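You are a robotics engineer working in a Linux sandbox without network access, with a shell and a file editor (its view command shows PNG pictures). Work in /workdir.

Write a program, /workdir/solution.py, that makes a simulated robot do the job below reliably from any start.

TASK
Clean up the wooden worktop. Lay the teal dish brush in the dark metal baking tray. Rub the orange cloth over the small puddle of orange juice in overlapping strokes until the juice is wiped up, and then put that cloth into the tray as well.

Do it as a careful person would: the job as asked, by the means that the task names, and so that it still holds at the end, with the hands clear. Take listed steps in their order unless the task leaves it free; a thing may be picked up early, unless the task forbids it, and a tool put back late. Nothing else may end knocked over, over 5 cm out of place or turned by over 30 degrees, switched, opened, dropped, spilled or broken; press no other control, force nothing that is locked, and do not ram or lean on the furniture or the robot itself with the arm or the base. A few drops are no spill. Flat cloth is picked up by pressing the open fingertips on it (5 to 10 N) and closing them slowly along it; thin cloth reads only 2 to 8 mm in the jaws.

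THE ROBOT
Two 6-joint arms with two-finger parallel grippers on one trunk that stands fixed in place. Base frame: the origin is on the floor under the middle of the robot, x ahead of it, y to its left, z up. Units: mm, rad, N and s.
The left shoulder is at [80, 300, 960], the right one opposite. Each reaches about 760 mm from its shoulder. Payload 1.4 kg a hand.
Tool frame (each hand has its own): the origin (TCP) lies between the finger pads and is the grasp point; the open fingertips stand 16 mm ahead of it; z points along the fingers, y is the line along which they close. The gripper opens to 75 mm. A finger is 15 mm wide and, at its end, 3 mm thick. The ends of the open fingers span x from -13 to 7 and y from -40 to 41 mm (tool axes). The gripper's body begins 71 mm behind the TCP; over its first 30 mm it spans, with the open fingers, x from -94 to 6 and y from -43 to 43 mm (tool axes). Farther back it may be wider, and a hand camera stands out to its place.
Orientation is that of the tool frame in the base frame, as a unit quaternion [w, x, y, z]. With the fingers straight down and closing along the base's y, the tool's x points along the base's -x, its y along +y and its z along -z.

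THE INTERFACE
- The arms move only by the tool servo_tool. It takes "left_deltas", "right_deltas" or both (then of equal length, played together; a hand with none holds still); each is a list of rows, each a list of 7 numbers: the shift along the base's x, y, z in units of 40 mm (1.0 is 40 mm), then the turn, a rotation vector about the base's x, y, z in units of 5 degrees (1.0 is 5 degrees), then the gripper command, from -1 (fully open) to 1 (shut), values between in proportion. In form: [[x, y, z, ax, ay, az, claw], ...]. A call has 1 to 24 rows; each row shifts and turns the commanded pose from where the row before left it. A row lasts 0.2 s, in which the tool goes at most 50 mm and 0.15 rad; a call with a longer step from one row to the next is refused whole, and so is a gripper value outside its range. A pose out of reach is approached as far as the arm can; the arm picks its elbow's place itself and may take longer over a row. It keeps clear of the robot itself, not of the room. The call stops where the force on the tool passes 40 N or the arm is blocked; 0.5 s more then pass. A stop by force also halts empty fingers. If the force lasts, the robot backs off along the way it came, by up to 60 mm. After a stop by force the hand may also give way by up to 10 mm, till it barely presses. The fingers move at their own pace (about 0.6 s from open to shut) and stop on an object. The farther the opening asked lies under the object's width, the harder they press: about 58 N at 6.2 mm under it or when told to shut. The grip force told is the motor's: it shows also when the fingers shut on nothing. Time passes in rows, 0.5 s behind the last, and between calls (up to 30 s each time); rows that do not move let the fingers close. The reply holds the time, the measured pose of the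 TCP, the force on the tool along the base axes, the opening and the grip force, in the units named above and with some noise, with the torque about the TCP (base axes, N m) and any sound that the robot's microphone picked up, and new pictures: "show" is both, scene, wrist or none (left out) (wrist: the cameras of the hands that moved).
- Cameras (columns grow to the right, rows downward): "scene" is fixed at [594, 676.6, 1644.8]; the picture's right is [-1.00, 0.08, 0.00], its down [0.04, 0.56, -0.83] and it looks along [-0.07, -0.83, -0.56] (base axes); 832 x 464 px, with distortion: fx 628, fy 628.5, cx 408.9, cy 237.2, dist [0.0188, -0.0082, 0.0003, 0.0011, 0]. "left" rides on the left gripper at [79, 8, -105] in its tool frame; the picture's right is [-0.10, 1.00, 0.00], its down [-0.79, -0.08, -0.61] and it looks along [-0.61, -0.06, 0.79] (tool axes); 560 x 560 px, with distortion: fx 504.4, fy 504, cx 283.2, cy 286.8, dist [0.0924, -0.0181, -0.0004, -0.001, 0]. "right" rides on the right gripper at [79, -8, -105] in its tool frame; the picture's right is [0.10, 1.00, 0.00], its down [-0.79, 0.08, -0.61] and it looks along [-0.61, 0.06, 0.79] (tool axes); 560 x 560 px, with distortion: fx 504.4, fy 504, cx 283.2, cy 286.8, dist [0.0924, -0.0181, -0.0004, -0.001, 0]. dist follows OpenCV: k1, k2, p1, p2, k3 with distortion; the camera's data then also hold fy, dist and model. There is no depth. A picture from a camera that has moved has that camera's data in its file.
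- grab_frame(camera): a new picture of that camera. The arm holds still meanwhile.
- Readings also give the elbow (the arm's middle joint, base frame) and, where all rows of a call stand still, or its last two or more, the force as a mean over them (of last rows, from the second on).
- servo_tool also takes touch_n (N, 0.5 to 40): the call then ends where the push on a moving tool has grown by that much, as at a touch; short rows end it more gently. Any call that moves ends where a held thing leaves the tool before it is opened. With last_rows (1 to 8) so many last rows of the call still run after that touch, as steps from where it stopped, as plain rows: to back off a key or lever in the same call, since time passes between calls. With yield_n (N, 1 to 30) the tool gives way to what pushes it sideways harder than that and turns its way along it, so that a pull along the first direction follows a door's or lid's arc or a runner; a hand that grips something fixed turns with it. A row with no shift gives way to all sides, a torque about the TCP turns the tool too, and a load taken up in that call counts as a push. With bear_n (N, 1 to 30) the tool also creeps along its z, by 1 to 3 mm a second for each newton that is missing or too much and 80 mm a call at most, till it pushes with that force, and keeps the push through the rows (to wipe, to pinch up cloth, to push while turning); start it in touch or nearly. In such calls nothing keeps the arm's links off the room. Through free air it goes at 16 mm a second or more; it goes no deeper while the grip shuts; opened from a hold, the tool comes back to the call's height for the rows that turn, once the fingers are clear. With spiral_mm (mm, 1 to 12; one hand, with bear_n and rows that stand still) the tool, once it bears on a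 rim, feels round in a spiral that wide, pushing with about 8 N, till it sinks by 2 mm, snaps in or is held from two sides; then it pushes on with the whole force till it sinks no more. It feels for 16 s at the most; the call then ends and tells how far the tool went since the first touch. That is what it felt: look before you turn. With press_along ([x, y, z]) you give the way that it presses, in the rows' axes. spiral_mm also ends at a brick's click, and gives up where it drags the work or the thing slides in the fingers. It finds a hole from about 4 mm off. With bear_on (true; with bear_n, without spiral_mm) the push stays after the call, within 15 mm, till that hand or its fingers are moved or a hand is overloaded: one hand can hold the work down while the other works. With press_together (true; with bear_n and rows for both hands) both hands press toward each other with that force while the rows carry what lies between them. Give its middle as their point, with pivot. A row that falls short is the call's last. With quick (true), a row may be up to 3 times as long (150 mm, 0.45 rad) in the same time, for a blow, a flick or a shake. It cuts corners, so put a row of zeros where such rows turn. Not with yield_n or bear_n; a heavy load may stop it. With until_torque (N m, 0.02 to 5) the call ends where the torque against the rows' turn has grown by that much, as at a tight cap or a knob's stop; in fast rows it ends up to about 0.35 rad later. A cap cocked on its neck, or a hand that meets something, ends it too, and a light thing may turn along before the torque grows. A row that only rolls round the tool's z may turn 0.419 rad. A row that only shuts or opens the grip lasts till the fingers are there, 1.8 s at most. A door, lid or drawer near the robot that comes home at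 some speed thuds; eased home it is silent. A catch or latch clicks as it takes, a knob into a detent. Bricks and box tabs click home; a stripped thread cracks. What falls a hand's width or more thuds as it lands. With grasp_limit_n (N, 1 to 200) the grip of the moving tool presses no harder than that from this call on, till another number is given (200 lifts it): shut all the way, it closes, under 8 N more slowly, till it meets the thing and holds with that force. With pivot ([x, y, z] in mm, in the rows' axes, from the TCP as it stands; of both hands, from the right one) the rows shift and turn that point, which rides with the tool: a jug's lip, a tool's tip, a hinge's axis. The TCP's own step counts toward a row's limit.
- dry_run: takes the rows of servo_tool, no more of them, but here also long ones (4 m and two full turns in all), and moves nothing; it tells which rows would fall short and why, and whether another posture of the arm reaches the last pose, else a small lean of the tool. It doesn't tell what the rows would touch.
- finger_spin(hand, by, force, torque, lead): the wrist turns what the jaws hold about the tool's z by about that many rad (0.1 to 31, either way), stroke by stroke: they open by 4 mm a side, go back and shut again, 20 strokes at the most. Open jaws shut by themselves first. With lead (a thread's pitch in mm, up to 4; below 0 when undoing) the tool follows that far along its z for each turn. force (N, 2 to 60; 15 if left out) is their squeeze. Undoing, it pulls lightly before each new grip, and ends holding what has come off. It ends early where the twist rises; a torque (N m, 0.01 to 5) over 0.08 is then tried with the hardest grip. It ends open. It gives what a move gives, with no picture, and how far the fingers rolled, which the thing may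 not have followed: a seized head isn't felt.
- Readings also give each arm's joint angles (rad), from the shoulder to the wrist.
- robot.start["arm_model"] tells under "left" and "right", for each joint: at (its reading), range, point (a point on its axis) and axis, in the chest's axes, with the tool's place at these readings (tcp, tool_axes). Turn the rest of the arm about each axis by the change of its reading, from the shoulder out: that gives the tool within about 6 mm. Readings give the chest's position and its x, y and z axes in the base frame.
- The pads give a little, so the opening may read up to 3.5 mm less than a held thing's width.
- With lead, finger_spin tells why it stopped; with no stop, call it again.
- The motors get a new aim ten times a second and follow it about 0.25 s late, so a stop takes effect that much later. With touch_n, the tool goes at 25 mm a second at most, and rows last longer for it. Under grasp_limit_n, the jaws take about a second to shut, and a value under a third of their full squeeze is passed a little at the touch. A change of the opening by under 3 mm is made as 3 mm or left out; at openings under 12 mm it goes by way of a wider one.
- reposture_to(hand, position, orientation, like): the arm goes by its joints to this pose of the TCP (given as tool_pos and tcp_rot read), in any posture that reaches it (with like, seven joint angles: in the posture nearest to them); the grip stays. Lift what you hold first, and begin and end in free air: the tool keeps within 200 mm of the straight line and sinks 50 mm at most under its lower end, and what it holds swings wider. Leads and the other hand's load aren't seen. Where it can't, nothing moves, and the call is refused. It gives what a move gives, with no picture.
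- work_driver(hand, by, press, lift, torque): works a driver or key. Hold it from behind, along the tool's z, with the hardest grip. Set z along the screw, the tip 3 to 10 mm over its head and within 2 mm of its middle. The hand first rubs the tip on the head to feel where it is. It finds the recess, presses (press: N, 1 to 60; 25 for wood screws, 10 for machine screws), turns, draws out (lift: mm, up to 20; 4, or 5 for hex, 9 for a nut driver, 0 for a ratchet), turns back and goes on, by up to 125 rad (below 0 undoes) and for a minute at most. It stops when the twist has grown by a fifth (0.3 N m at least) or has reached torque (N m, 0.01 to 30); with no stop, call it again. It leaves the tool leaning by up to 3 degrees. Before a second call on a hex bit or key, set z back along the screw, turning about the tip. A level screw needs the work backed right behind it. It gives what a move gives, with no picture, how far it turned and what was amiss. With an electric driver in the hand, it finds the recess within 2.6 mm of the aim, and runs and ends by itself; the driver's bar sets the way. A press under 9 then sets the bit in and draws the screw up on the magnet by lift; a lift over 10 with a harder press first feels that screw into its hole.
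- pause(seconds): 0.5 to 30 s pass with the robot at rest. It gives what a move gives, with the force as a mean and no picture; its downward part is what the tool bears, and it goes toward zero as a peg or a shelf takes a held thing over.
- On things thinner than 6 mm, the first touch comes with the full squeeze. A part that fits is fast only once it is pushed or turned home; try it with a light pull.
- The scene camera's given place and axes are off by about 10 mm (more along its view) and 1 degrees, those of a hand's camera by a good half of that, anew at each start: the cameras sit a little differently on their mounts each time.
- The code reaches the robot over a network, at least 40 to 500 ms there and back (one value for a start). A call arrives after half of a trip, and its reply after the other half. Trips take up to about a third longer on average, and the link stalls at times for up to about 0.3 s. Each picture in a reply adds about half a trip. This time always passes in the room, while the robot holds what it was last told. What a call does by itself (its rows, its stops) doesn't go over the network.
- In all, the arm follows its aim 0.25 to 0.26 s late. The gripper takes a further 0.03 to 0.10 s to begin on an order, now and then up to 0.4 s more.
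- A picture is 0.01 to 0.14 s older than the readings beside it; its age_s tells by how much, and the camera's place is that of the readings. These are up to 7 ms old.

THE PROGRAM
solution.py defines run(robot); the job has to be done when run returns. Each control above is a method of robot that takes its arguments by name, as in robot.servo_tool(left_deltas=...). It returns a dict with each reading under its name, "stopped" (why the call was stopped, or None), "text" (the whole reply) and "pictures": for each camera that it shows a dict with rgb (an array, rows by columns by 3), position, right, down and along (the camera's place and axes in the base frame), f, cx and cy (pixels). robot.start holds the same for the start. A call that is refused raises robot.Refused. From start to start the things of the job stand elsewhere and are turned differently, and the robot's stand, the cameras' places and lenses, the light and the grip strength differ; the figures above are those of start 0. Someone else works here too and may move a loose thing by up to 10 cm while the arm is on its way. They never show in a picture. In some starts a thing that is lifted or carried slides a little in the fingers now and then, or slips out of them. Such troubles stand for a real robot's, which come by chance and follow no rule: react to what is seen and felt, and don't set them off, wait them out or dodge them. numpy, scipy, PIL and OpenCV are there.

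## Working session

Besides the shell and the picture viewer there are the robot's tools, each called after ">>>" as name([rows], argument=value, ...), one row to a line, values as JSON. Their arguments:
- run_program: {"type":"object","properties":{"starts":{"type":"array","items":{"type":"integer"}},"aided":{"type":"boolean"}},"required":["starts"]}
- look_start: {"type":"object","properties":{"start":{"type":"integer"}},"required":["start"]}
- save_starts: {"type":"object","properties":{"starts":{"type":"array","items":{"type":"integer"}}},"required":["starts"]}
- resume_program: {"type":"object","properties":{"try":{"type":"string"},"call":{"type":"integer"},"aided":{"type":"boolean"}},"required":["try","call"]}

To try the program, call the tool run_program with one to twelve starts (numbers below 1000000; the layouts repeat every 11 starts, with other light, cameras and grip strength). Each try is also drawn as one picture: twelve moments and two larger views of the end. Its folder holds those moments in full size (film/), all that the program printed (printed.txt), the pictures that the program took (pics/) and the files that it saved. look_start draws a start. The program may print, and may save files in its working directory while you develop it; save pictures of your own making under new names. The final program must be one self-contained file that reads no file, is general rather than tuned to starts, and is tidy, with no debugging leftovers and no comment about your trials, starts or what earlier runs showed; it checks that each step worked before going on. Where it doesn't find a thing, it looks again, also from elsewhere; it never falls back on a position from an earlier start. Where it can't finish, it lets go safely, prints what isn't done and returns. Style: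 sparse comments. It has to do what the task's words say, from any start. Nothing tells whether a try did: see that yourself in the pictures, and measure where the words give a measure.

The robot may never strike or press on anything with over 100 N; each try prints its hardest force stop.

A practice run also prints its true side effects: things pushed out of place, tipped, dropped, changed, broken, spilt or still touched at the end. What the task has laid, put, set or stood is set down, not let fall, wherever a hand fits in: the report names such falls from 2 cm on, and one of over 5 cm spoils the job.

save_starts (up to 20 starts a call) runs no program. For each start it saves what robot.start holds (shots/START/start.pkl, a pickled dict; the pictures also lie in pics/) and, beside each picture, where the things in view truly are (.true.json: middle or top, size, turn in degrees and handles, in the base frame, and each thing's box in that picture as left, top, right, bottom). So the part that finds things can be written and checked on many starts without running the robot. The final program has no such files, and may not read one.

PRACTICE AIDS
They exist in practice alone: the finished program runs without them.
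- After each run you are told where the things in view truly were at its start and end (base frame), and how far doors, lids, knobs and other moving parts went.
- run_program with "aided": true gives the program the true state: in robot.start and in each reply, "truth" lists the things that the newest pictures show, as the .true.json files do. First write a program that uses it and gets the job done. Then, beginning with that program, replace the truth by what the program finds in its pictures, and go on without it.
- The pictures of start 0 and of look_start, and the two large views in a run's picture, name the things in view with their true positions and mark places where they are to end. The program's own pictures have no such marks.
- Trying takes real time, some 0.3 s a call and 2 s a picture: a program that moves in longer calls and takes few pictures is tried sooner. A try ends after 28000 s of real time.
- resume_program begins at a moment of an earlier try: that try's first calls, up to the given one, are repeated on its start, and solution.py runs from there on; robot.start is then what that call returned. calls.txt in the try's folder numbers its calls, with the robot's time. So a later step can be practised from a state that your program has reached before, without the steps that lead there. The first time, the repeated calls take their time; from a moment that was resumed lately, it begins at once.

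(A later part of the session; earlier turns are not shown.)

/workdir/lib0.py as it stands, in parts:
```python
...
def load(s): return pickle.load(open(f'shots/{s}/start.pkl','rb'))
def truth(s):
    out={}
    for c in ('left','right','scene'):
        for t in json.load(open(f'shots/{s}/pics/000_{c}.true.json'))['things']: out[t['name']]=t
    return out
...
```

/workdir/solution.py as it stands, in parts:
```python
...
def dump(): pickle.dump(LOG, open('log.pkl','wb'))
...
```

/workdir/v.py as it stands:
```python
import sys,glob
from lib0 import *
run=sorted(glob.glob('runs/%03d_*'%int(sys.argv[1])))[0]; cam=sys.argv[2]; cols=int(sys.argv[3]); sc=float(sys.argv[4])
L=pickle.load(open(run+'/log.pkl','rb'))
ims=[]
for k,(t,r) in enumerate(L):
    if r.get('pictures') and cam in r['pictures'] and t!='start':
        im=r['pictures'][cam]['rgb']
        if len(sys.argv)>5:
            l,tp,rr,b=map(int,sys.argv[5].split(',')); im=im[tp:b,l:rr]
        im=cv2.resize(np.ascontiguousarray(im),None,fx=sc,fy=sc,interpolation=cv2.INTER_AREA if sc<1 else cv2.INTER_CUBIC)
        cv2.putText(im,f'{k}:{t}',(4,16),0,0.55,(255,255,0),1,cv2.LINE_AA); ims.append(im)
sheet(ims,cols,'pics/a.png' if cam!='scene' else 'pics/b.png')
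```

View /workdir/pics/a.png

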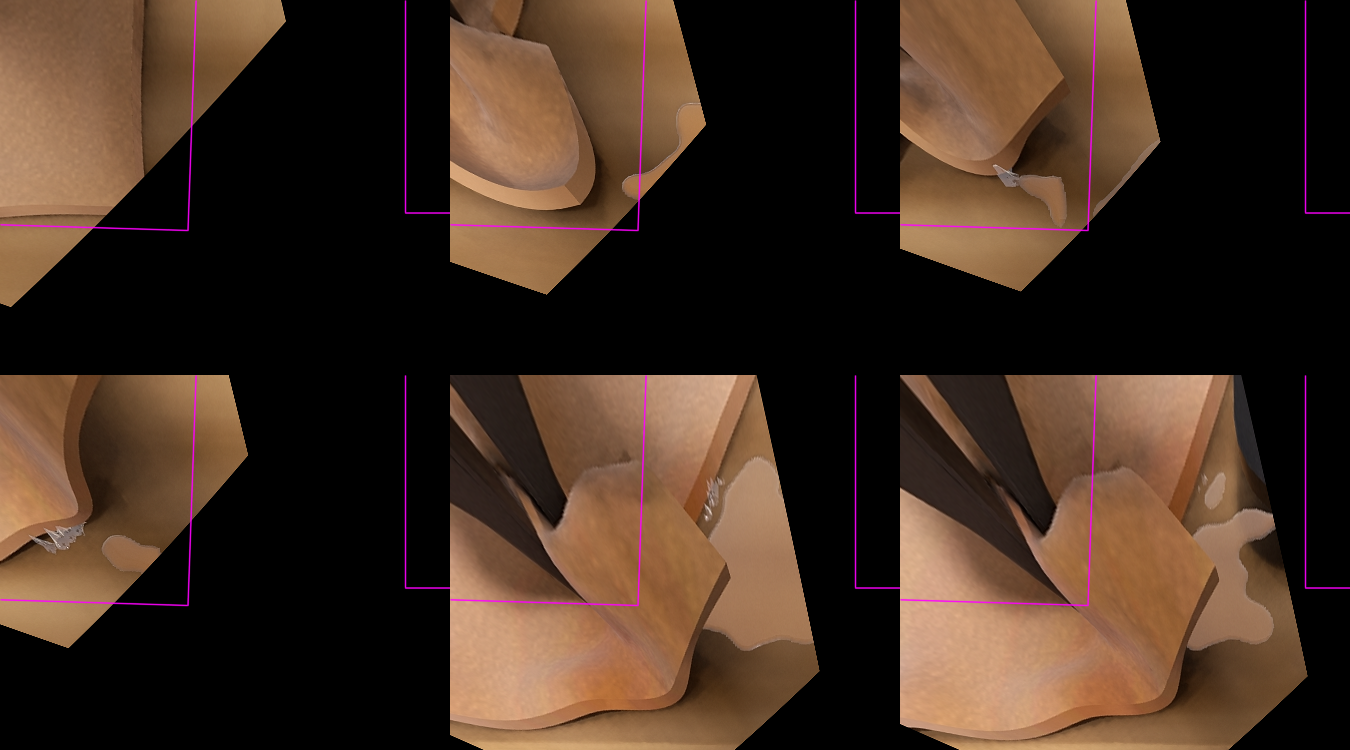

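```bash
cd /workdir; cat > p_arm.py <<'E'
import cv2
import numpy as np
from scipy import ndimage
from scipy.optimize import least_squares, minimize
from scipy.spatial.transform import Rotation

TOP = 920.0
UP = np.array([0.0, 0.0, 1.0])
STIFFNESS = np.array([150.0, 150.0, 150.0, 15.0, 15.0, 15.0])


class GiveUp(Exception):
    pass


def turn(vector):
    return Rotation.from_rotvec(vector).as_matrix()


def turn_between(start, end):
    return Rotation.from_matrix(end @ start.T).as_rotvec()


def tool_rot(heading, tilt):
    """Jaws level, fingers leaning `tilt` degrees from straight down toward `heading`."""
    return turn(np.radians(heading) * UP) @ turn([0, -np.radians(tilt), 0]) @ np.diag([-1.0, 1.0, -1.0])


def at(xy, z):
    return np.array([xy[0], xy[1], z], float)


def unit(degrees):
    return np.array([np.cos(np.radians(degrees)), np.sin(np.radians(degrees))])


def bearing(vector):
    return np.degrees(np.arctan2(vector[1], vector[0]))


class Chain:
    """Kinematics of one arm."""

    def __init__(self, start, hand):
        model = start['arm_model'][hand]
        origin, axes = np.array(start['chest position']), np.array(start['chest axes']).T
        self.live = [i for i, (lo, hi) in enumerate(model['range']) if hi > lo]
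        self.rest = np.array(model['at'])[self.live]
        self.lo, self.hi = (np.array(model['range'])[self.live] + [0.06, -0.06]).T
        self.lo[2] = 0.5  # the elbow stays a little bent
        self.point = np.array(model['point'])[self.live] @ axes.T + origin
        axis = np.array(model['axis'])[self.live] @ axes.T
        self.axis = axis / np.linalg.norm(axis, axis=1)[:, None]
        self.tcp = axes @ model['tcp'] + origin
        self.tool = axes @ Rotation.from_matrix(np.array(model['tool_axes']).T).as_matrix()

    def forward(self, q):
        rot, shift, points, axes = np.eye(3), np.zeros(3), [], []
        for p, a, joint in zip(self.point, self.axis, turn(self.axis * (q - self.rest)[:, None])):
            points.append(rot @ p + shift)
            axes.append(rot @ a)
            shift = shift + rot @ (p - joint @ p)
            rot = rot @ joint
        return rot @ self.tcp + shift, rot @ self.tool, np.array(points), np.array(axes)

    def solve(self, pos, rot, q):
        """Joints for the nearest reachable pose (the lean gives way first), and the miss."""
        q = np.clip(q, self.lo, self.hi)
        for _ in range(40):
            p, r, points, axes = self.forward(q)
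            error = np.r_[pos - p, 40 * turn_between(r, rot)]
            jac = np.hstack([np.cross(axes, p - points), 40 * axes]).T
            pull = jac.T @ error
            jac[:, ((q <= self.lo) & (pull < 0)) | ((q >= self.hi) & (pull > 0))] = 0
            step = np.linalg.solve(jac.T @ jac + 10 * np.eye(6), jac.T @ error)
            if np.abs(step).max() < 1e-4:
                break
            q = np.clip(q + step * min(1, 0.3 / np.abs(step).max()), self.lo, self.hi)
        return q, np.linalg.norm(error)


class Arm:
    """One arm. It is soft, so the commanded pose is tracked apart from the measured one."""

    def __init__(self, robot, hand):
        self.robot, self.hand, self.state = robot, hand, robot.start
        self.chain = Chain(robot.start, hand)
        self.base = self.chain.point[0, :2]
        self.opening = 75.0
        self.sync()
        self.home = self.pos, self.rot
        shot = robot.start['pictures'][hand]
        self.lens = self.rot.T @ (shot['position'] - self.pos)
        self.gaze = self.rot.T @ (shot['along'] - 0.33 * shot['down']) / np.hypot(1, 0.33)

    @property
    def pos(self):
        return np.array(self.state[self.hand + '_tool_pos'])

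    @property
    def rot(self):
        return Rotation.from_quat(np.roll(self.state[self.hand + '_tcp_rot'], -1)).as_matrix()

    @property
    def width(self):
        return self.state[self.hand + '_width']

    @property
    def joints(self):
        return np.array(self.state[self.hand + '_joint angles'])[self.chain.live]

    def sync(self):
        self.aim, self.aim_rot = self.pos, self.rot

    def heading(self, point):
        return bearing(point[:2] - self.base)

    def reaches(self, pos, rot):
        return self.chain.solve(pos, rot, self.joints)[1] < 0.3

    def play(self, rows, **options):
        """Runs rows; False if they were cut short."""
        for i in range(0, len(rows), 24):
            part = {self.hand + '_deltas': [[float(v) for v in row] for row in rows[i:i + 24]]}
            self.state = self.robot.servo_tool(show='none', **part, **options)
            if self.state['stopped'] or 'out of reach' in self.state['text']:
                self.sync()
                return False
        return True

    def row(self, shift=(0, 0, 0), twist=(0, 0, 0)):
        return [*np.divide(shift, 40), *np.degrees(twist) / 5, 1 - self.opening / 37.5]

    def follow(self, joint_path):
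        rows = []
        for q in joint_path:
            pos, rot = self.chain.forward(q)[:2]
            shift, twist = pos - self.aim, turn_between(self.aim_rot, rot)
            n = int(max(np.linalg.norm(shift) / 48, np.linalg.norm(twist) / 0.145)) + 1
            rows += [self.row(shift / n, twist / n)] * n
            self.aim, self.aim_rot = pos, rot
        return self.play(rows)

    def move(self, *poses, step=30.0):
        """Straight lines through (position, rotation) pairs."""
        q, path, last, last_rot = self.joints, [], self.aim, self.aim_rot
        for pos, rot in poses:
            twist = turn_between(last_rot, rot)
            n = int(max(np.linalg.norm(pos - last) / step, np.linalg.norm(twist) / 0.12)) + 1
            for t in np.arange(1, n + 1) / n:
                q = self.chain.solve(last + t * (pos - last), turn(t * twist) @ last_rot, q)[0]
                path.append(q)
            last, last_rot = pos, rot
        return self.follow(path)

    def grip(self, *openings):
        rows = []
        for self.opening in openings:
            rows.append(self.row())
        self.play(rows + [self.row()])

    def pushing(self, pos, rot, force):
        """The command that holds the tool at this pose while it exerts this force."""
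        q = self.chain.solve(pos, rot, self.joints)[0]
        p, _, points, axes = self.chain.forward(q)
        return self.chain.forward(q + np.cross(axes, p - points) @ force / 1000 / STIFFNESS)[:2]

    def touch_down(self, pos, rot, depth=30.0):
        """Lowers the tool to pos, and on until it lags behind its command; gives that height."""
        for z in np.arange(pos[2], pos[2] - depth, -7.0):
            self.move(self.pushing(at(pos, z), rot, -3 * UP), step=8)
            if self.pos[2] - self.aim[2] > 13:
                return self.pos[2]
        return None

    def view_pose(self, target, distance, floor=TOP + 85, steep=1.0):
        """A pose that has the target in the part of the picture that the fingers leave free."""
        easy = np.array([0.0, 0.4, 1.2, 1.0, np.pi / 2, 0.0])

        def cost(q):
            pos, rot = self.chain.forward(q)[:2]
            gaze = rot @ self.gaze
            lens = pos + rot @ self.lens
            return np.r_[(lens + distance * gaze - target) / 4, 4 * steep * gaze[:2],
                         max(0, floor - pos[2]) / 4, (q - easy) * [0, 0.5, 0.5, 0.5, 2, 1]]

        first = self.chain.solve(at(target, floor), tool_rot(self.heading(target), 30), self.joints)[0]
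        first = np.clip(first, self.chain.lo + 0.01, self.chain.hi - 0.01)
        return self.chain.forward(least_squares(cost, first, bounds=(self.chain.lo, self.chain.hi), xtol=1e-3).x)[:2]
E
cat > p_dev.py <<'E'


import pickle
LOG = []
def note(arm, tag, *cams):
    r = dict(arm.state); s = arm; h = arm.hand
    r['pictures'] = {}
    for c in cams:
        g = arm.robot.grab_frame(camera=c); r['pictures'].update(g['pictures']); r['truth'] = g.get('truth')
    LOG.append((tag, r))
    print(tag, r['clock'], h[0], s.pos, 'lag', np.round(s.pos-s.aim), 'tilt %.1f' % np.degrees(np.arccos(-s.rot[2,2])), 'F', r[h+'_contact_force'], 'w', r[h+'_width'], r[h+'_grip_force'], (r['stopped'] or '')[:60], 'REACH' if 'out of reach' in r['text'] else '', flush=True)
    return r
def run(robot):
    LOG.append(('start', robot.start))
    try: job(robot)
    finally: pickle.dump(LOG, open('log.pkl','wb'))
E
cat > p_exp.py <<'E'
def job(robot):
    a=Arm(robot,'right'); b=Arm(robot,'left')
    T={t['name']:t for t in robot.start['truth']}
    tray=np.array(T['baking tray']['centre'][:2]); cloth=np.array(T['orange face cloth']['centre'][:2])
    br=np.array(T['dish brush']['centre'][:2]); yaw=(T['dish brush']['yaw']+90)%180-90
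    pud=tray+[-145,130]
    for arm in (a,b): arm.move((at(arm.pos-[25,0,0],1040),tool_rot(0,20)))
    note(a,'up','scene')
    a.move(a.view_pose(at(tray,930),400)); note(a,'vtray','right','scene')
    a.move(a.view_pose(at(br,930),330)); note(a,'vbrush','right')
    g=br-35*unit(yaw); goal=tray+[-35,-45]
    tilt=next((t for t in range(24,44) if all(a.reaches(at(p,z),tool_rot(h,t)) for p,h,z in ((g,yaw,985),(goal,0,965)))),44)
    print('tilt',tilt)
    R=tool_rot(yaw,tilt); R0=tool_rot(0,tilt)
    a.move((at(g,940)-85*R[:,2],R)); note(a,'bpre','right')
    a.opening=55
    a.move((at(g,965),R),step=15); note(a,'bnear','right')
    z=a.touch_down(at(g,942),R); note(a,'btouch %s'%z)
    a.move((at(g,z+2),R)); a.grip(25,0); note(a,'bgrip','right')
    a.move((at(g,z+45),R),step=12); note(a,'blift','right')
    a.move((at(goal-[25,0],z+45),R0),step=15); note(a,'bover','right','scene')
    a.move((at(goal,z+28),R0),step=10)
    z2=a.touch_down(at(goal,z+3),R0); note(a,'bset %s'%z2)
    a.move((at(goal,z2),R0)); a.grip(30,42); note(a,'bopen')
    a.move((at(goal,z2+20)-70*R0[:,2],R0),step=15); a.opening=75; note(a,'bout','right','scene')
    a.move(a.view_pose(at(pud,920),260)); note(a,'vpud','right')
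    a.move(a.view_pose(at(cloth,920),380)); note(a,'vcloth','right')
    P=cloth+[-50,-50]; h=a.heading(P)
    tilt=next((t for t in range(24,44) if a.reaches(at(P,960),tool_rot(h,t))),44); print('tilt',tilt)
    R=tool_rot(h,tilt)
    a.move((at(P,945)-70*R[:,2],R)); note(a,'cpre','right')
    a.move((at(P,962),R),step=15); note(a,'cnear','right')
    z=a.touch_down(at(P,945),R); note(a,'ctouch %s'%z)
    a.move(a.pushing(at(P,z-1),R,-7*UP),step=8); note(a,'cpress','right')
    a.grip(60,45,30,15,0); note(a,'cpinch','right')
    a.move((at(P,z+25),R),step=12); note(a,'clift','right')
    hang=at(tray+[-20,0],1175); Rh=tool_rot(a.heading(hang),70)
    a.move((at(P+[-20,-20],1175),tool_rot(h,65)),(hang,Rh),step=25); note(a,'chang','scene')
    park=b.aim,b.aim_rot
    vp=b.view_pose(at(pud,920),280); b.move(vp); note(b,'lpud','left','scene'); b.move(park)
    Rw=tool_rot(a.heading(pud),28)
    a.move((at(pud+[30,110],1175),tool_rot(h,65)),(at(pud+[20,70],1060),tool_rot(h,45)),(at(pud+[0,10],975),Rw),step=20); note(a,'wover','right','scene')
    z=a.touch_down(at(pud+[0,10],945),Rw); note(a,'wtouch %s'%z,'right')
    for dy in (30,15,0,-10):
        for dx in (40,-40):
            a.move(a.pushing(at(pud+[dx,dy],z),Rw,np.array([np.sign(dx)*2,0,-3])),step=12); note(a,'s',*(['right'] if dx<0 else []))
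    a.move((at(pud+[0,10],z+25),Rw),step=12)
    a.move((at(pud+[20,50],1175),tool_rot(a.heading(pud),60)),(hang,Rh),step=25); note(a,'chang','scene')
    b.move(vp); note(b,'lpud2','left'); b.move(park)
    for dx,zz,t in ((25,1160,75),(20,1090,65),(-20,1030,50),(-60,970,36)):
        p=at(tray+[dx,-5],zz); a.move((p,tool_rot(a.heading(p),t)),step=15); note(a,'lay','scene')
    a.grip(20,45); R=a.aim_rot
    a.move((a.aim+[0,0,25]-70*R[:,2],R),step=15); a.opening=75
    a.move(a.view_pose(at(tray,930),400)); note(a,'vtray','right','scene')
    a.move(a.view_pose(at(pud,920),260)); note(a,'vpud','right')
E
cat p_arm.py p_dev.py p_exp.py > solution.py
python3 -c "
from p_arm import *; from lib0 import *
import time
np.set_printoptions(precision=2,suppress=True)
class Rb: start=load(0)
a=Arm(Rb,'right'); b=Arm(Rb,'left')
for arm,t,d in ((a,[685,-262,930],400),(a,[598,-449,930],330),(a,[540,-132,920],260),(a,[628,22,920],380),(b,[540,-132,920],280),(b,[490,-32,920],280)):
    t0=time.time(); p,R=arm.view_pose(np.array(t),d); q,e=arm.chain.solve(p,R,arm.joints)
    print(p,'z',R[:,2],'gaze',R@arm.gaze,'lens',p+R@arm.lens,q,e,time.time()-t0)
"
```

```text
[ 549.21 -260.92 1171.34] z [ 0.58 -0.16 -0.8 ] gaze [ 0.42  0.12 -0.9 ] lens [ 518.82 -308.29 1290.79] [ 0.27  0.57  0.52  1.48  1.88 -1.87] 0.0005118358498798392 0.023673057556152344
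[ 525.19 -407.96 1120.21] z [ 0.37 -0.33 -0.87] gaze [ 0.32 -0.01 -0.95] lens [ 491.69 -445.95 1242.16] [-0.03  0.56  0.69  1.48  1.9  -1.73] 0.0004547292191260183 0.018154144287109375
[ 493.52 -117.15 1050.88] z [ 0.36 -0.14 -0.92] gaze [ 0.18  0.13 -0.98] lens [ 493.99 -166.73 1173.27] [ 0.6   0.65  0.79  1.48  1.9  -1.5 ] 0.0006130142025800447 0.014757633209228516
[ 512.62  -32.05 1143.37] z [ 0.59  0.12 -0.8 ] gaze [ 0.32  0.29 -0.9 ] lens [ 507.17  -87.1  1263.28] [ 0.7   0.67  0.5   1.39  1.87 -1.91] 0.0006046801604276204 0.023148298263549805
[ 461.4   -62.58 1039.69] z [ 0.45 -0.38 -0.81] gaze [ 0.57 -0.59 -0.57] lens [ 380.05   33.36 1080.  ] [ 0.75  0.82  0.5   1.19  1.61 -0.12] 0.0003175709291786059 0.01386404037475586
[ 432.35  -19.48 1067.52] z [ 0.43 -0.02 -0.9 ] gaze [ 0.15 -0.21 -0.97] lens [ 447.87   26.1  1190.52] [ 0.9   0.69  0.68  1.48  1.9  -1.61] 0.0002866207683957483 0.019463300704956055
```

>>> run_program(starts=[0], aided=true)

```text
start 0: the program crashed; ended at 35 s after 18 calls; force stops 6, the hardest at 49 N; side effects: none; picture: runs/006_start0/film.png
truly, at the start (base frame, mm): dish brush middle [598.0, -449.0, 930.0], turned 4.0 degrees; baking tray middle [685.0, -262.0, 930.0], turned -180.0 degrees; orange face cloth middle [628.0, 22.0, 923.0], its own corners [[727.0, -82.0, 923.0], [733.0, 116.0, 923.0], [534.0, 122.0, 923.0], [528.0, -75.0, 923.0]], 100% lying open; blue flannel middle [628.0, -648.0, 923.0], its own corners [[759.0, -765.0, 924.0], [747.0, -526.0, 923.0], [505.0, -536.0, 923.0], [517.0, -775.0, 925.0]], 100% lying open
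truly, at the end (base frame, mm): dish brush middle [599.0, -449.0, 930.0], turned 4.0 degrees; baking tray middle [685.0, -262.0, 930.0], turned -180.0 degrees; orange face cloth middle [628.0, 22.0, 923.0], its own corners [[727.0, -82.0, 923.0], [733.0, 116.0, 923.0], [534.0, 122.0, 923.0], [528.0, -75.0, 923.0]], 100% lying open; blue flannel middle [628.0, -648.0, 923.0], its own corners [[759.0, -765.0, 924.0], [747.0, -526.0, 923.0], [505.0, -536.0, 923.0], [517.0, -775.0, 925.0]], 100% lying open; lantern crank middle [815.0, -720.0, 952.0], turned to -0.0 degrees (shut 0.0, open 360.0); toy garage middle [923.0, -480.0, 972.0], turned 90.0 degrees; meter key middle [781.0, -800.0, 925.0], turned 90.0 degrees; laundry liquid bottle middle [900.0, -220.0, 1010.0], turned -90.0 degrees
truly, parts that move: lantern crank turns from 0 (shut) to 360 (open) degrees: -0 at the start, -0 to -0 on the way, -0 at the end
up 1.8 r [ 221.  -602.1 1032.1] lag [ 2.  0. -8.] tilt 19.2 F [-0.2, 3.7, -4.4] w 75.0 0.0  
vtray 7.8 r [ 544.3 -281.  1170.3] lag [-1.  0.  2.] tilt 37.0 F [7.1, -2.2, 4.9] w 75.0 0.0  
vbrush 13.5 r [ 517.7 -410.1 1115.2] lag [-0.  2. -0.] tilt 84.3 F [-2.7, 6.0, -1.2] w 75.0 0.0  
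tilt 37
bpre 20.1 r [ 499.2 -453.5 1002.7] lag [1. 2. 4.] tilt 85.2 F [-1.0, 3.3, 2.0] w 75.0 0.0  
bnear 24.5 r [ 519.2 -461.1  988.2] lag [0. 0. 0.] tilt 83.9 F [1.0, -1.7, 0.8] w 54.9 0.1 stopped in row 19 (right hand): the force on the tool passed 
btouch None 35.4 r [ 523.4 -468.8  992.4] lag [0. 0. 0.] tilt 86.5 F [-3.1, 3.2, 2.2] w 51.5 0.0 stopped in row 9 (right hand): the force on the tool passed  
Traceback (most recent call last):
  File "solution.py", line 204, in run
    try: job(robot)
         ~~~^^^^^^^
  File "solution.py", line 224, in job
    a.move((at(g,z+2),R)); a.grip(25,0); note(a,'bgrip','right')
                 ~^~
TypeError: unsupported operand type(s) for +: 'NoneType' and 'int'
```

```bash
cd /workdir; cut -c1-150 runs/006_start0/printed.txt | head -36;  python3 v.py 6 right 6 0.5; python3 v.py 6 scene 5 0.8 180,100,580,464
```

```text
up 1.8 r [ 221.  -602.1 1032.1] lag [ 2.  0. -8.] tilt 19.2 F [-0.2, 3.7, -4.4] w 75.0 0.0  
vtray 7.8 r [ 544.3 -281.  1170.3] lag [-1.  0.  2.] tilt 37.0 F [7.1, -2.2, 4.9] w 75.0 0.0  
vbrush 13.5 r [ 517.7 -410.1 1115.2] lag [-0.  2. -0.] tilt 84.3 F [-2.7, 6.0, -1.2] w 75.0 0.0  
tilt 37
bpre 20.1 r [ 499.2 -453.5 1002.7] lag [1. 2. 4.] tilt 85.2 F [-1.0, 3.3, 2.0] w 75.0 0.0  
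bnear 24.5 r [ 519.2 -461.1  988.2] lag [0. 0. 0.] tilt 83.9 F [1.0, -1.7, 0.8] w 54.9 0.1 stopped in row 19 (right hand): the force on the tool passe
btouch None 35.4 r [ 523.4 -468.8  992.4] lag [0. 0. 0.] tilt 86.5 F [-3.1, 3.2, 2.2] w 51.5 0.0 stopped in row 9 (right hand): the force on the tool 
Traceback (most recent call last):
  File "solution.py", line 204, in run
    try: job(robot)
         ~~~^^^^^^^
  File "solution.py", line 224, in job
    a.move((at(g,z+2),R)); a.grip(25,0); note(a,'bgrip','right')
                 ~^~
TypeError: unsupported operand type(s) for +: 'NoneType' and 'int'
```

View /workdir/pics/a.png

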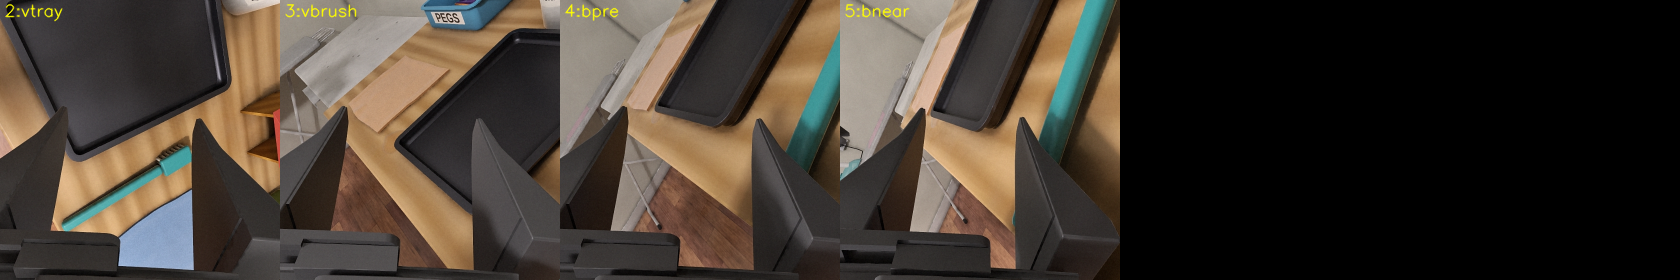

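View /workdir/pics/b.png

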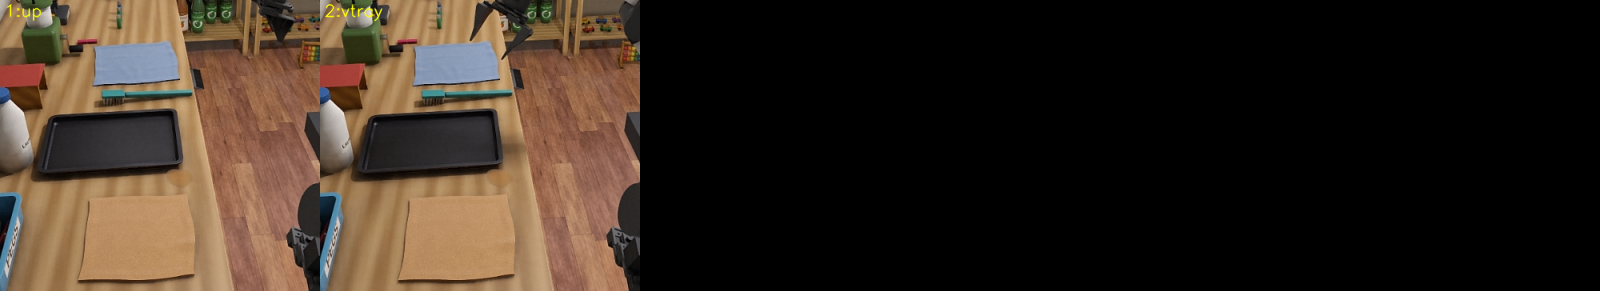

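```bash
cd /workdir; python3 - <<'E'
s=open('p_arm.py').read()
i=s.index('    def view_pose')
s=s[:i]+'''    def view(self, target, distance, roll, across=0.0):
        """Swings to a view of the target in the part of the picture that the fingers leave free.

        The hand rolls toward `roll`; `across` is the bearing that the picture's width should take.
        """
        easy = self.seed(target) + [0, 0, 0, 0, 0, roll]

        def cost(q):
            pos, rot = self.chain.forward(q)[:2]
            gaze, lens = rot @ self.gaze, pos + rot @ self.lens
            return np.r_[(lens + distance * gaze - target) / 4, 4 * gaze[:2], max(0, TOP + 85 - pos[2]) / 4,
                         8 * rot[:2, 1] @ unit(across + 90), (q - easy) * [0, 0.5, 0.5, 0.5, 2, 2]]

        return self.swing(least_squares(cost, easy, bounds=(self.chain.lo, self.chain.hi), xtol=1e-3).x)
'''
s=s.replace('''    def reaches(self, pos, rot):
        return self.chain.solve(pos, rot, self.joints)[1] < 0.3
''','''    def seed(self, point):
        swivel = self.chain.axis[0, 2] * np.radians(self.heading(point))
        return np.array([swivel, 0.5, 1.1, 1.0, np.pi / 2, 0.0])

    def reaches(self, pos, rot):
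        return self.chain.solve(pos, rot, self.seed(pos))[1] < 0.3
''')
s=s.replace('''    def move(self, *poses''','''    def swing(self, goal):
        """Joint by joint, for large turns in free air."""
        q = self.chain.solve(self.aim, self.aim_rot, self.joints)[0]
        n = int(np.abs((goal - q) / [0.07, 0.07, 0.1, 0.12, 0.12, 0.13]).max()) + 1
        return self.follow(np.linspace(q, goal, n + 1)[1:])

    def swing_to(self, pos, rot):
        return self.swing(self.chain.solve(pos, rot, self.seed(pos))[0])

    def move(self, *poses''')
open('p_arm.py','w').write(s)
s=open('p_exp.py').read()
s=s.replace("a.move(a.view_pose(at(tray,930),400))","a.view(at(tray,930),400,1.6)")
s=s.replace("a.move(a.view_pose(at(br,930),330))","a.view(at(br,930),330,1.6,yaw)")
s=s.replace("a.move(a.view_pose(at(pud,920),260))","a.view(at(pud,920),230,0,a.heading(pud)+90)")
s=s.replace("a.move(a.view_pose(at(cloth,920),380))","a.view(at(cloth,920),380,-1.6)")
s=s.replace("a.move((at(g,940)-85*R[:,2],R))","a.swing_to(at(g,940)-85*R[:,2],R)")
s=s.replace("a.move((at(P,945)-70*R[:,2],R))","a.swing_to(at(P,945)-70*R[:,2],R)")
s=s.replace("vp=b.view_pose(at(pud,920),280); b.move(vp)","b.view(at(pud,920),280,0,b.heading(pud)+90)").replace("b.move(vp)","b.view(at(pud,920),280,0,b.heading(pud)+90)").replace("b.move(park)","b.swing_to(*park)")
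open('p_exp.py','w').write(s)
E
cat p_arm.py p_dev.py p_exp.py > solution.py
cat > fake.py <<'E'
# kinematic stand-in for the robot: checks paths offline
import numpy as np, copy
from lib0 import *
from scipy.spatial.transform import Rotation as Ro
import p_arm
class Fake:
    class Refused(Exception): pass
    def __init__(s,n):
        s.start=load(n); s.start['truth']=list(truth(n).values()); s.r={k:v for k,v in s.start.items() if k!='pictures'}
        s.ch={h:p_arm.Chain(s.start,h) for h in ('left','right')}
        for c in s.ch.values(): c.lo=c.lo-0.05; c.hi=c.hi+0.05; c.lo[2]=0.3
        s.cmd={h:(np.array(s.r[h+'_tool_pos']),Ro.from_quat(np.roll(s.r[h+'_tcp_rot'],-1)).as_matrix()) for h in s.ch}
    def grab_frame(s,camera): return dict(s.r,pictures={})
    def servo_tool(s,show=None,**k):
        s.r=dict(s.r)
        for h in s.ch:
            for row in k.get(h+'_deltas',[]):
                d=np.array(row[:3])*40; w=np.radians(np.array(row[3:6])*5)
                assert np.linalg.norm(d)<=50 and np.linalg.norm(w)<=0.15,row
                p,R=s.cmd[h]; p=p+d; R=p_arm.turn(w)@R; s.cmd[h]=p,R
                p=p.copy()
                if p[0]>420: p[2]=max(p[2],942)
                c=s.ch[h]; qq=np.array(s.r[h+'_joint angles']); q,e=c.solve(p,R,qq[c.live]); qq[c.live]=q
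                if e>1: print('   miss',h,p.round(),e.round(1))
                s.r[h+'_joint angles']=qq.tolist(); s.r[h+'_tool_pos']=p.round(1).tolist(); s.r[h+'_tcp_rot']=np.roll(Ro.from_matrix(R).as_quat(),1).tolist()
                s.r['clock']=round(s.r['clock']+0.2,1)
        s.r['clock']=round(s.r['clock']+0.7,1)
        return s.r
if __name__=='__main__':
    import sys,solution
    solution.job(Fake(int(sys.argv[1])))
E
python3 fake.py 0 | cut -c1-90
```

```text
up 1.9 r [ 219.4 -602.3 1040. ] lag [ 0. -0.  0.] tilt 20.0 F [0.6, -0.2, -0.5] w 75.0 0.1
vtray 8.7 r [ 530.7 -255.5 1159.8] lag [ 0. -0.  0.] tilt 34.4 F [0.6, -0.2, -0.5] w 75.0 
vbrush 10.4 r [ 502.  -413.3 1110.9] lag [-0.  0.  0.] tilt 26.9 F [0.6, -0.2, -0.5] w 75.
tilt 37
bpre 13.7 r [ 512.1 -455.  1007.9] lag [0. 0. 0.] tilt 37.0 F [0.6, -0.2, -0.5] w 75.0 0.1
bnear 15.4 r [ 563.1 -451.4  965. ] lag [0. 0. 0.] tilt 37.0 F [0.6, -0.2, -0.5] w 75.0 0.
btouch 942.0 18.0 r [ 556.7 -449.9  942. ] lag [-0.  0. 17.] tilt 35.0 F [0.6, -0.2, -0.5]
bgrip 20.2 r [ 563.1 -451.4  944. ] lag [ 0.  0. -0.] tilt 37.0 F [0.6, -0.2, -0.5] w 75.0
blift 21.7 r [ 563.1 -451.4  987. ] lag [0. 0. 0.] tilt 37.0 F [0.6, -0.2, -0.5] w 75.0 0.
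bover 24.6 r [ 625. -307.  987.] lag [ 0. -0.  0.] tilt 37.0 F [0.6, -0.2, -0.5] w 75.0 0.
bset 942.0 28.7 r [ 643.5 -306.9  942. ] lag [-0.  0. 15.] tilt 34.7 F [0.6, -0.2, -0.5] w
bopen 30.9 r [ 650. -307.  942.] lag [-0.  0. -0.] tilt 37.0 F [0.6, -0.2, -0.5] w 75.0 0.
bout 32.8 r [ 607.9 -307.  1017.9] lag [ 0. -0. -0.] tilt 37.0 F [0.6, -0.2, -0.5] w 75.0 
vpud 34.7 r [ 505.  -141.9 1025.2] lag [-0.  0. -0.] tilt 20.4 F [0.6, -0.2, -0.5] w 75.0 
vcloth 39.0 r [ 504.5  -76.  1123.2] lag [-0. -0. -0.] tilt 35.1 F [0.6, -0.2, -0.5] w 75.
tilt 36
cpre 41.5 r [ 541.6  -47.1 1001.6] lag [ 0.  0. -0.] tilt 36.0 F [0.6, -0.2, -0.5] w 75.0 
cnear 43.0 r [578. -28. 962.] lag [0. 0. 0.] tilt 36.0 F [0.6, -0.2, -0.5] w 75.0 0.1  
ctouch 942.0 45.4 r [572.4 -30.9 942. ] lag [ 0.  0. 15.] tilt 33.7 F [0.6, -0.2, -0.5] w 
cpress 46.5 r [564.7 -35.  942. ] lag [ 0. -0. 26.] tilt 30.7 F [0.6, -0.2, -0.5] w 75.0 0
cpinch 48.4 r [564.7 -35.  942. ] lag [ 0. -0. 26.] tilt 30.7 F [0.6, -0.2, -0.5] w 75.0 0
clift 50.1 r [576.7 -28.7 963.4] lag [ 0. -0.  0.] tilt 35.4 F [0.6, -0.2, -0.5] w 75.0 0.
chang 54.6 r [ 665. -262. 1175.] lag [0. 0. 0.] tilt 70.0 F [0.6, -0.2, -0.5] w 75.0 0.1  
lpud 57.7 l [ 460.   -63.9 1039.4] lag [-0.  0. -0.] tilt 36.1 F [-0.1, -0.4, -0.5] w 75.0
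wover 67.4 r [ 540. -122.  975.] lag [0. 0. 0.] tilt 28.0 F [0.6, -0.2, -0.5] w 75.0 0.1  
wtouch 942.0 70.9 r [ 535.  -123.8  942. ] lag [ 0.  0. 19.] tilt 26.2 F [0.6, -0.2, -0.5]
s 72.6 r [ 583.2 -103.8  942. ] lag [-0.  0.  6.] tilt 28.0 F [0.6, -0.2, -0.5] w 75.0 0.1
s 75.1 r [ 487.3 -104.6  942. ] lag [ 0.  0. 10.] tilt 24.4 F [0.6, -0.2, -0.5] w 75.0 0.1
s 77.6 r [ 583.1 -118.7  942. ] lag [-0.  0.  6.] tilt 28.0 F [0.6, -0.2, -0.5] w 75.0 0.1
s 80.1 r [ 487.2 -119.5  942. ] lag [ 0. -0. 10.] tilt 24.4 F [0.6, -0.2, -0.5] w 75.0 0.1
s 82.6 r [ 583.1 -133.6  942. ] lag [-0.  0.  6.] tilt 28.0 F [0.6, -0.2, -0.5] w 75.0 0.1
s 85.1 r [ 487.  -134.4  942. ] lag [-0. -0. 10.] tilt 24.4 F [0.6, -0.2, -0.5] w 75.0 0.1
s 87.6 r [ 583.1 -143.5  942. ] lag [0. 0. 6.] tilt 28.0 F [0.6, -0.2, -0.5] w 75.0 0.1  
s 90.1 r [ 487.  -144.3  942. ] lag [ 0. -0. 10.] tilt 24.4 F [0.6, -0.2, -0.5] w 75.0 0.1
chang 96.3 r [ 665. -262. 1175.] lag [0. 0. 0.] tilt 70.0 F [0.6, -0.2, -0.5] w 75.0 0.1  
lpud2 99.4 l [ 460.   -63.9 1039.4] lag [-0.  0. -0.] tilt 36.1 F [-0.1, -0.4, -0.5] w 75.
lay 104.0 r [ 710. -267. 1160.] lag [0. 0. 0.] tilt 75.0 F [0.6, -0.2, -0.5] w 75.0 0.1  
lay 105.7 r [ 705. -267. 1090.] lag [0. 0. 0.] tilt 65.0 F [0.6, -0.2, -0.5] w 75.0 0.1  
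lay 107.4 r [ 665. -267. 1030.] lag [0. 0. 0.] tilt 50.0 F [0.6, -0.2, -0.5] w 75.0 0.1  
lay 109.1 r [ 625. -267.  970.] lag [0. 0. 0.] tilt 36.0 F [0.6, -0.2, -0.5] w 75.0 0.1  
vtray 115.6 r [ 530.7 -255.5 1159.8] lag [ 0. -0.  0.] tilt 34.4 F [0.6, -0.2, -0.5] w 75.
vpud 121.1 r [ 505.  -141.9 1025.2] lag [-0.  0. -0.] tilt 20.4 F [0.6, -0.2, -0.5] w 75.0
```

>>> run_program(starts=[0], aided=true)

```text
start 0: the program ran to its end; ended at 127 s after 92 calls; force stops 0; side effects: dish brush was let fall 3 cm into its place; picture: runs/007_start0/film.png
truly, at the start (base frame, mm): dish brush middle [598.0, -449.0, 930.0], turned 4.0 degrees; baking tray middle [685.0, -262.0, 930.0], turned -180.0 degrees; orange face cloth middle [628.0, 22.0, 923.0], its own corners [[727.0, -82.0, 923.0], [733.0, 116.0, 923.0], [534.0, 122.0, 923.0], [528.0, -75.0, 923.0]], 100% lying open; blue flannel middle [628.0, -648.0, 923.0], its own corners [[759.0, -765.0, 924.0], [747.0, -526.0, 923.0], [505.0, -536.0, 923.0], [517.0, -775.0, 925.0]], 100% lying open
truly, at the end (base frame, mm): dish brush middle [612.0, -395.0, 930.0], turned 0.0 degrees; baking tray middle [685.0, -261.0, 930.0], turned 180.0 degrees; orange face cloth middle [679.0, -271.0, 940.0], its own corners [[672.0, -355.0, 927.0], [778.0, -217.0, 930.0], [719.0, -263.0, 927.0], [587.0, -296.0, 927.0]], 47% lying open; laundry liquid bottle middle [900.0, -220.0, 1010.0], turned -90.0 degrees; red peg jaw middle [871.0, 5.0, 929.0], turned to -0.0 degrees (shut 0.0, open 15.0); laundry liquid bottle lid middle [900.0, -220.0, 1095.0], turned -90.0 degrees; red clothes peg middle [879.0, 6.0, 929.0], turned -93.0 degrees; second yellow peg jaw middle [890.0, 5.0, 929.0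], turned to -0.0 degrees (shut 0.0, open 15.0); yellow clothes peg middle [897.0, 6.0, 929.0], turned -89.0 degrees; second green peg jaw middle [908.0, 5.0, 929.0], turned to -0.0 degrees (shut 0.0, open 15.0); yellow peg jaw middle [871.0, 93.0, 929.0], turned to -0.0 degrees (shut 0.0, open 15.0); green clothes peg middle [916.0, 6.0, 929.0], turned -88.0 degrees
truly, parts that move: lantern crank turns from 0 (shut) to 360 (open) degrees: -0 at the start, -0 to -0 on the way, -0 at the end; red peg jaw turns from 0 (shut) to 15 (open) degrees: -0 at the start, -0 to -0 on the way, -0 at the end; second yellow peg jaw turns from 0 (shut) to 15 (open) degrees: -0 at the start, -0 to -0 on the way, -0 at the end; bottom counters drawer slides from 0 (shut) to 95 (open) mm: 0 at the start, 0 to 0 on the way, 0 at the end; second green peg jaw turns from 0 (shut) to 15 (open) degrees: -0 at the start, -0 to -0 on the way, -0 at the end; middle counters drawer slides from 0 (shut) to 95 (open) mm: 0 at the start, 0 to 0 on the way, 0 at the end; bottom pads drawer slides from 0 (shut) to 95 (open) mm: 0 at the start, 0 to 0 on the way, 0 at the end; second blue peg jaw turns from 0 (shut) to 15 (open) degrees: -0 at the start, -0 to -0 on the way, -0 at the end
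 3.9, 4.4] w 75.0 0.1  
tilt 36
cpre 42.1 r [ 540.7  -46.5 1007.9] lag [-1.  1.  6.] tilt 36.5 F [2.2, 1.8, 2.4] w 75.0 0.0  
cnear 43.6 r [576.2 -28.  966.7] lag [-2.  0.  5.] tilt 36.6 F [-10.6, -5.4, -4.3] w 75.0 0.1  
ctouch 943.0 45.8 r [576.1 -27.3 943. ] lag [ 4.  4. 16.] tilt 36.3 F [5.8, 3.9, 6.2] w 75.0 0.0  
cpress 46.8 r [575.4 -27.4 942.3] lag [11.  8. 25.] tilt 35.6 F [-5.1, -2.1, 3.0] w 75.0 0.1  
cpinch 54.9 r [574.3 -28.  941.1] lag [10.  7. 24.] tilt 35.1 F [-6.0, -3.6, 1.3] w 5.3 13.8  
clift 56.6 r [577.1 -27.6 966.3] lag [-1.  0. -2.] tilt 35.8 F [-5.7, -2.7, -2.9] w 5.0 14.7  
chang 61.1 r [ 662.9 -258.9 1178.9] lag [-2.  3.  4.] tilt 70.0 F [-10.2, -0.6, -7.9] w 5.0 13.4  
lpud 64.5 l [ 458.7  -68.9 1037.4] lag [-1. -5. -2.] tilt 36.3 F [2.8, -1.9, 1.6] w 75.0 0.2  
wover 74.3 r [ 540.5 -118.6  979.7] lag [1. 3. 5.] tilt 29.0 F [1.8, 1.7, 2.4] w 5.0 13.6  
wtouch 943.4 76.8 r [ 537.6 -119.8  943.4] lag [ 2.  4. 13.] tilt 27.7 F [7.1, 2.8, 5.8] w 5.0 13.8  
s 78.6 r [ 583.7 -101.   944.3] lag [0. 3. 7.] tilt 28.7 F [4.7, 1.5, 4.5] w 5.0 13.6  
s 81.0 r [ 502.3 -101.1  944. ] lag [15.  3. 11.] tilt 28.3 F [9.1, 3.2, 4.3] w 5.0 13.2  
s 83.5 r [ 582.4 -114.4  945.7] lag [-1.  4.  8.] tilt 28.7 F [-12.4, -4.1, -3.2] w 5.0 13.5  
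s 85.8 r [ 501.  -117.3  944. ] lag [14.  2. 11.] tilt 28.3 F [6.4, 1.2, 3.8] w 5.0 13.0  
s 88.3 r [ 582.1 -130.4  945.4] lag [-1.  3.  8.] tilt 28.5 F [-11.0, -2.9, -3.2] w 5.0 13.8  
s 90.7 r [ 502.5 -131.1  943.7] lag [15.  3. 10.] tilt 28.2 F [6.9, 2.1, 4.8] w 5.0 13.5  
s 93.2 r [ 582.1 -140.2  945.2] lag [-1.  3.  7.] tilt 28.9 F [-11.6, -3.0, -2.6] w 5.0 13.0  
s 95.6 r [ 502.5 -141.4  943.8] lag [16.  3. 10.] tilt 28.4 F [9.3, 2.6, 3.8] w 5.0 13.5  
chang 101.6 r [ 660.3 -261.3 1171.2] lag [-5.  1. -4.] tilt 69.1 F [-11.8, 0.6, -9.0] w 5.0 12.9  
lpud2 104.7 l [ 461.8  -62.5 1030.1] lag [ 2.  1. -9.] tilt 34.4 F [-4.1, 3.9, -3.0] w 75.0 0.1  
lay 109.2 r [ 707.2 -265.3 1159.8] lag [-3.  2. -0.] tilt 74.6 F [-11.6, 0.5, -6.7] w 5.0 13.6  
lay 110.8 r [ 703.7 -265.9 1092.9] lag [-1.  1.  3.] tilt 65.3 F [8.5, -0.8, 4.3] w 5.0 13.4  
lay 112.5 r [ 666.3 -267.7 1038.6] lag [ 1. -1.  9.] tilt 50.9 F [8.6, 0.5, 3.8] w 5.0 13.3  
lay 114.3 r [ 626.8 -268.6  974.1] lag [ 2. -2.  4.] tilt 36.7 F [6.8, 0.7, 3.3] w 5.0 13.4  
vtray 121.0 r [ 531.8 -254.7 1155. ] lag [ 1.  1. -5.] tilt 33.6 F [8.4, -0.8, 6.0] w 75.0 0.1  
vpud 126.7 r [ 503.9 -142.5 1025.3] lag [-1. -1.  0.] tilt 20.2 F [8.0, 2.5, 4.6] w 75.0 0.1
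```

```bash
cd /workdir; cut -c1-130 runs/007_start0/printed.txt | head -24;  python3 v.py 7 right 6 0.5; python3 v.py 7 scene 6 0.8 180,100,520,464
```

```text
up 1.8 r [ 221.2 -601.8 1031.9] lag [ 2.  0. -8.] tilt 19.3 F [-1.0, 3.5, -5.0] w 75.0 0.0  
vtray 8.4 r [ 528.6 -254.9 1159.9] lag [-2.  1.  0.] tilt 34.6 F [3.7, -1.8, 4.3] w 75.0 0.1  
vbrush 10.2 r [ 502.8 -412.6 1109.2] lag [ 1.  1. -2.] tilt 26.8 F [3.6, -0.9, 3.8] w 75.0 0.1  
tilt 37
bpre 13.6 r [ 511.7 -456.  1003.2] lag [-0. -1. -5.] tilt 36.2 F [5.8, -3.3, 2.2] w 75.0 0.1  
bnear 15.3 r [ 560.7 -450.1  965.7] lag [-2.  1.  1.] tilt 37.0 F [-11.1, 4.0, -3.1] w 54.9 0.0  
btouch 939.8 17.7 r [ 558.6 -450.5  939.8] lag [ 2. -1. 14.] tilt 36.2 F [4.4, -1.2, 6.7] w 54.9 0.1  
bgrip 20.1 r [ 561.2 -452.2  943.1] lag [-2. -1.  1.] tilt 36.9 F [-0.4, -0.8, 0.0] w 15.2 58.3  
blift 21.6 r [ 560.4 -450.8  985. ] lag [-3.  1.  0.] tilt 36.7 F [-12.4, 4.0, -5.8] w 15.2 58.2  
bover 24.0 r [ 597.6 -370.1  990.3] lag [0. 0. 0.] tilt 37.5 F [-0.2, 0.6, 0.5] w 0.0 44.3 stopped in row 7 (right hand): the held
bset 942.4 28.7 r [ 644.9 -308.9  942.4] lag [ 1. -2. 18.] tilt 36.1 F [6.6, -0.4, 6.6] w 0.0 44.9  
bopen 31.3 r [ 649.2 -309.4  944.3] lag [-1. -2.  2.] tilt 36.8 F [0.0, -1.0, 0.2] w 41.9 0.1  
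bout 33.0 r [ 609.9 -308.2 1007.3] lag [  2.  -1. -11.] tilt 35.6 F [-0.5, -0.6, -2.2] w 41.9 0.1  
vpud 35.0 r [ 504.4 -140.3 1025. ] lag [-1.  2. -0.] tilt 20.6 F [-9.3, -4.5, -5.1] w 75.0 0.1  
vcloth 39.5 r [ 506.5  -74.9 1119.2] lag [ 2.  1. -4.] tilt 34.8 F [6.5, 3.9, 4.4] w 75.0 0.1  
tilt 36
cpre 42.1 r [ 540.7  -46.5 1007.9] lag [-1.  1.  6.] tilt 36.5 F [2.2, 1.8, 2.4] w 75.0 0.0  
cnear 43.6 r [576.2 -28.  966.7] lag [-2.  0.  5.] tilt 36.6 F [-10.6, -5.4, -4.3] w 75.0 0.1  
ctouch 943.0 45.8 r [576.1 -27.3 943. ] lag [ 4.  4. 16.] tilt 36.3 F [5.8, 3.9, 6.2] w 75.0 0.0  
cpress 46.8 r [575.4 -27.4 942.3] lag [11.  8. 25.] tilt 35.6 F [-5.1, -2.1, 3.0] w 75.0 0.1  
cpinch 54.9 r [574.3 -28.  941.1] lag [10.  7. 24.] tilt 35.1 F [-6.0, -3.6, 1.3] w 5.3 13.8  
clift 56.6 r [577.1 -27.6 966.3] lag [-1.  0. -2.] tilt 35.8 F [-5.7, -2.7, -2.9] w 5.0 14.7  
chang 61.1 r [ 662.9 -258.9 1178.9] lag [-2.  3.  4.] tilt 70.0 F [-10.2, -0.6, -7.9] w 5.0 13.4  
lpud 64.5 l [ 458.7  -68.9 1037.4] lag [-1. -5. -2.] tilt 36.3 F [2.8, -1.9, 1.6] w 75.0 0.2  
```

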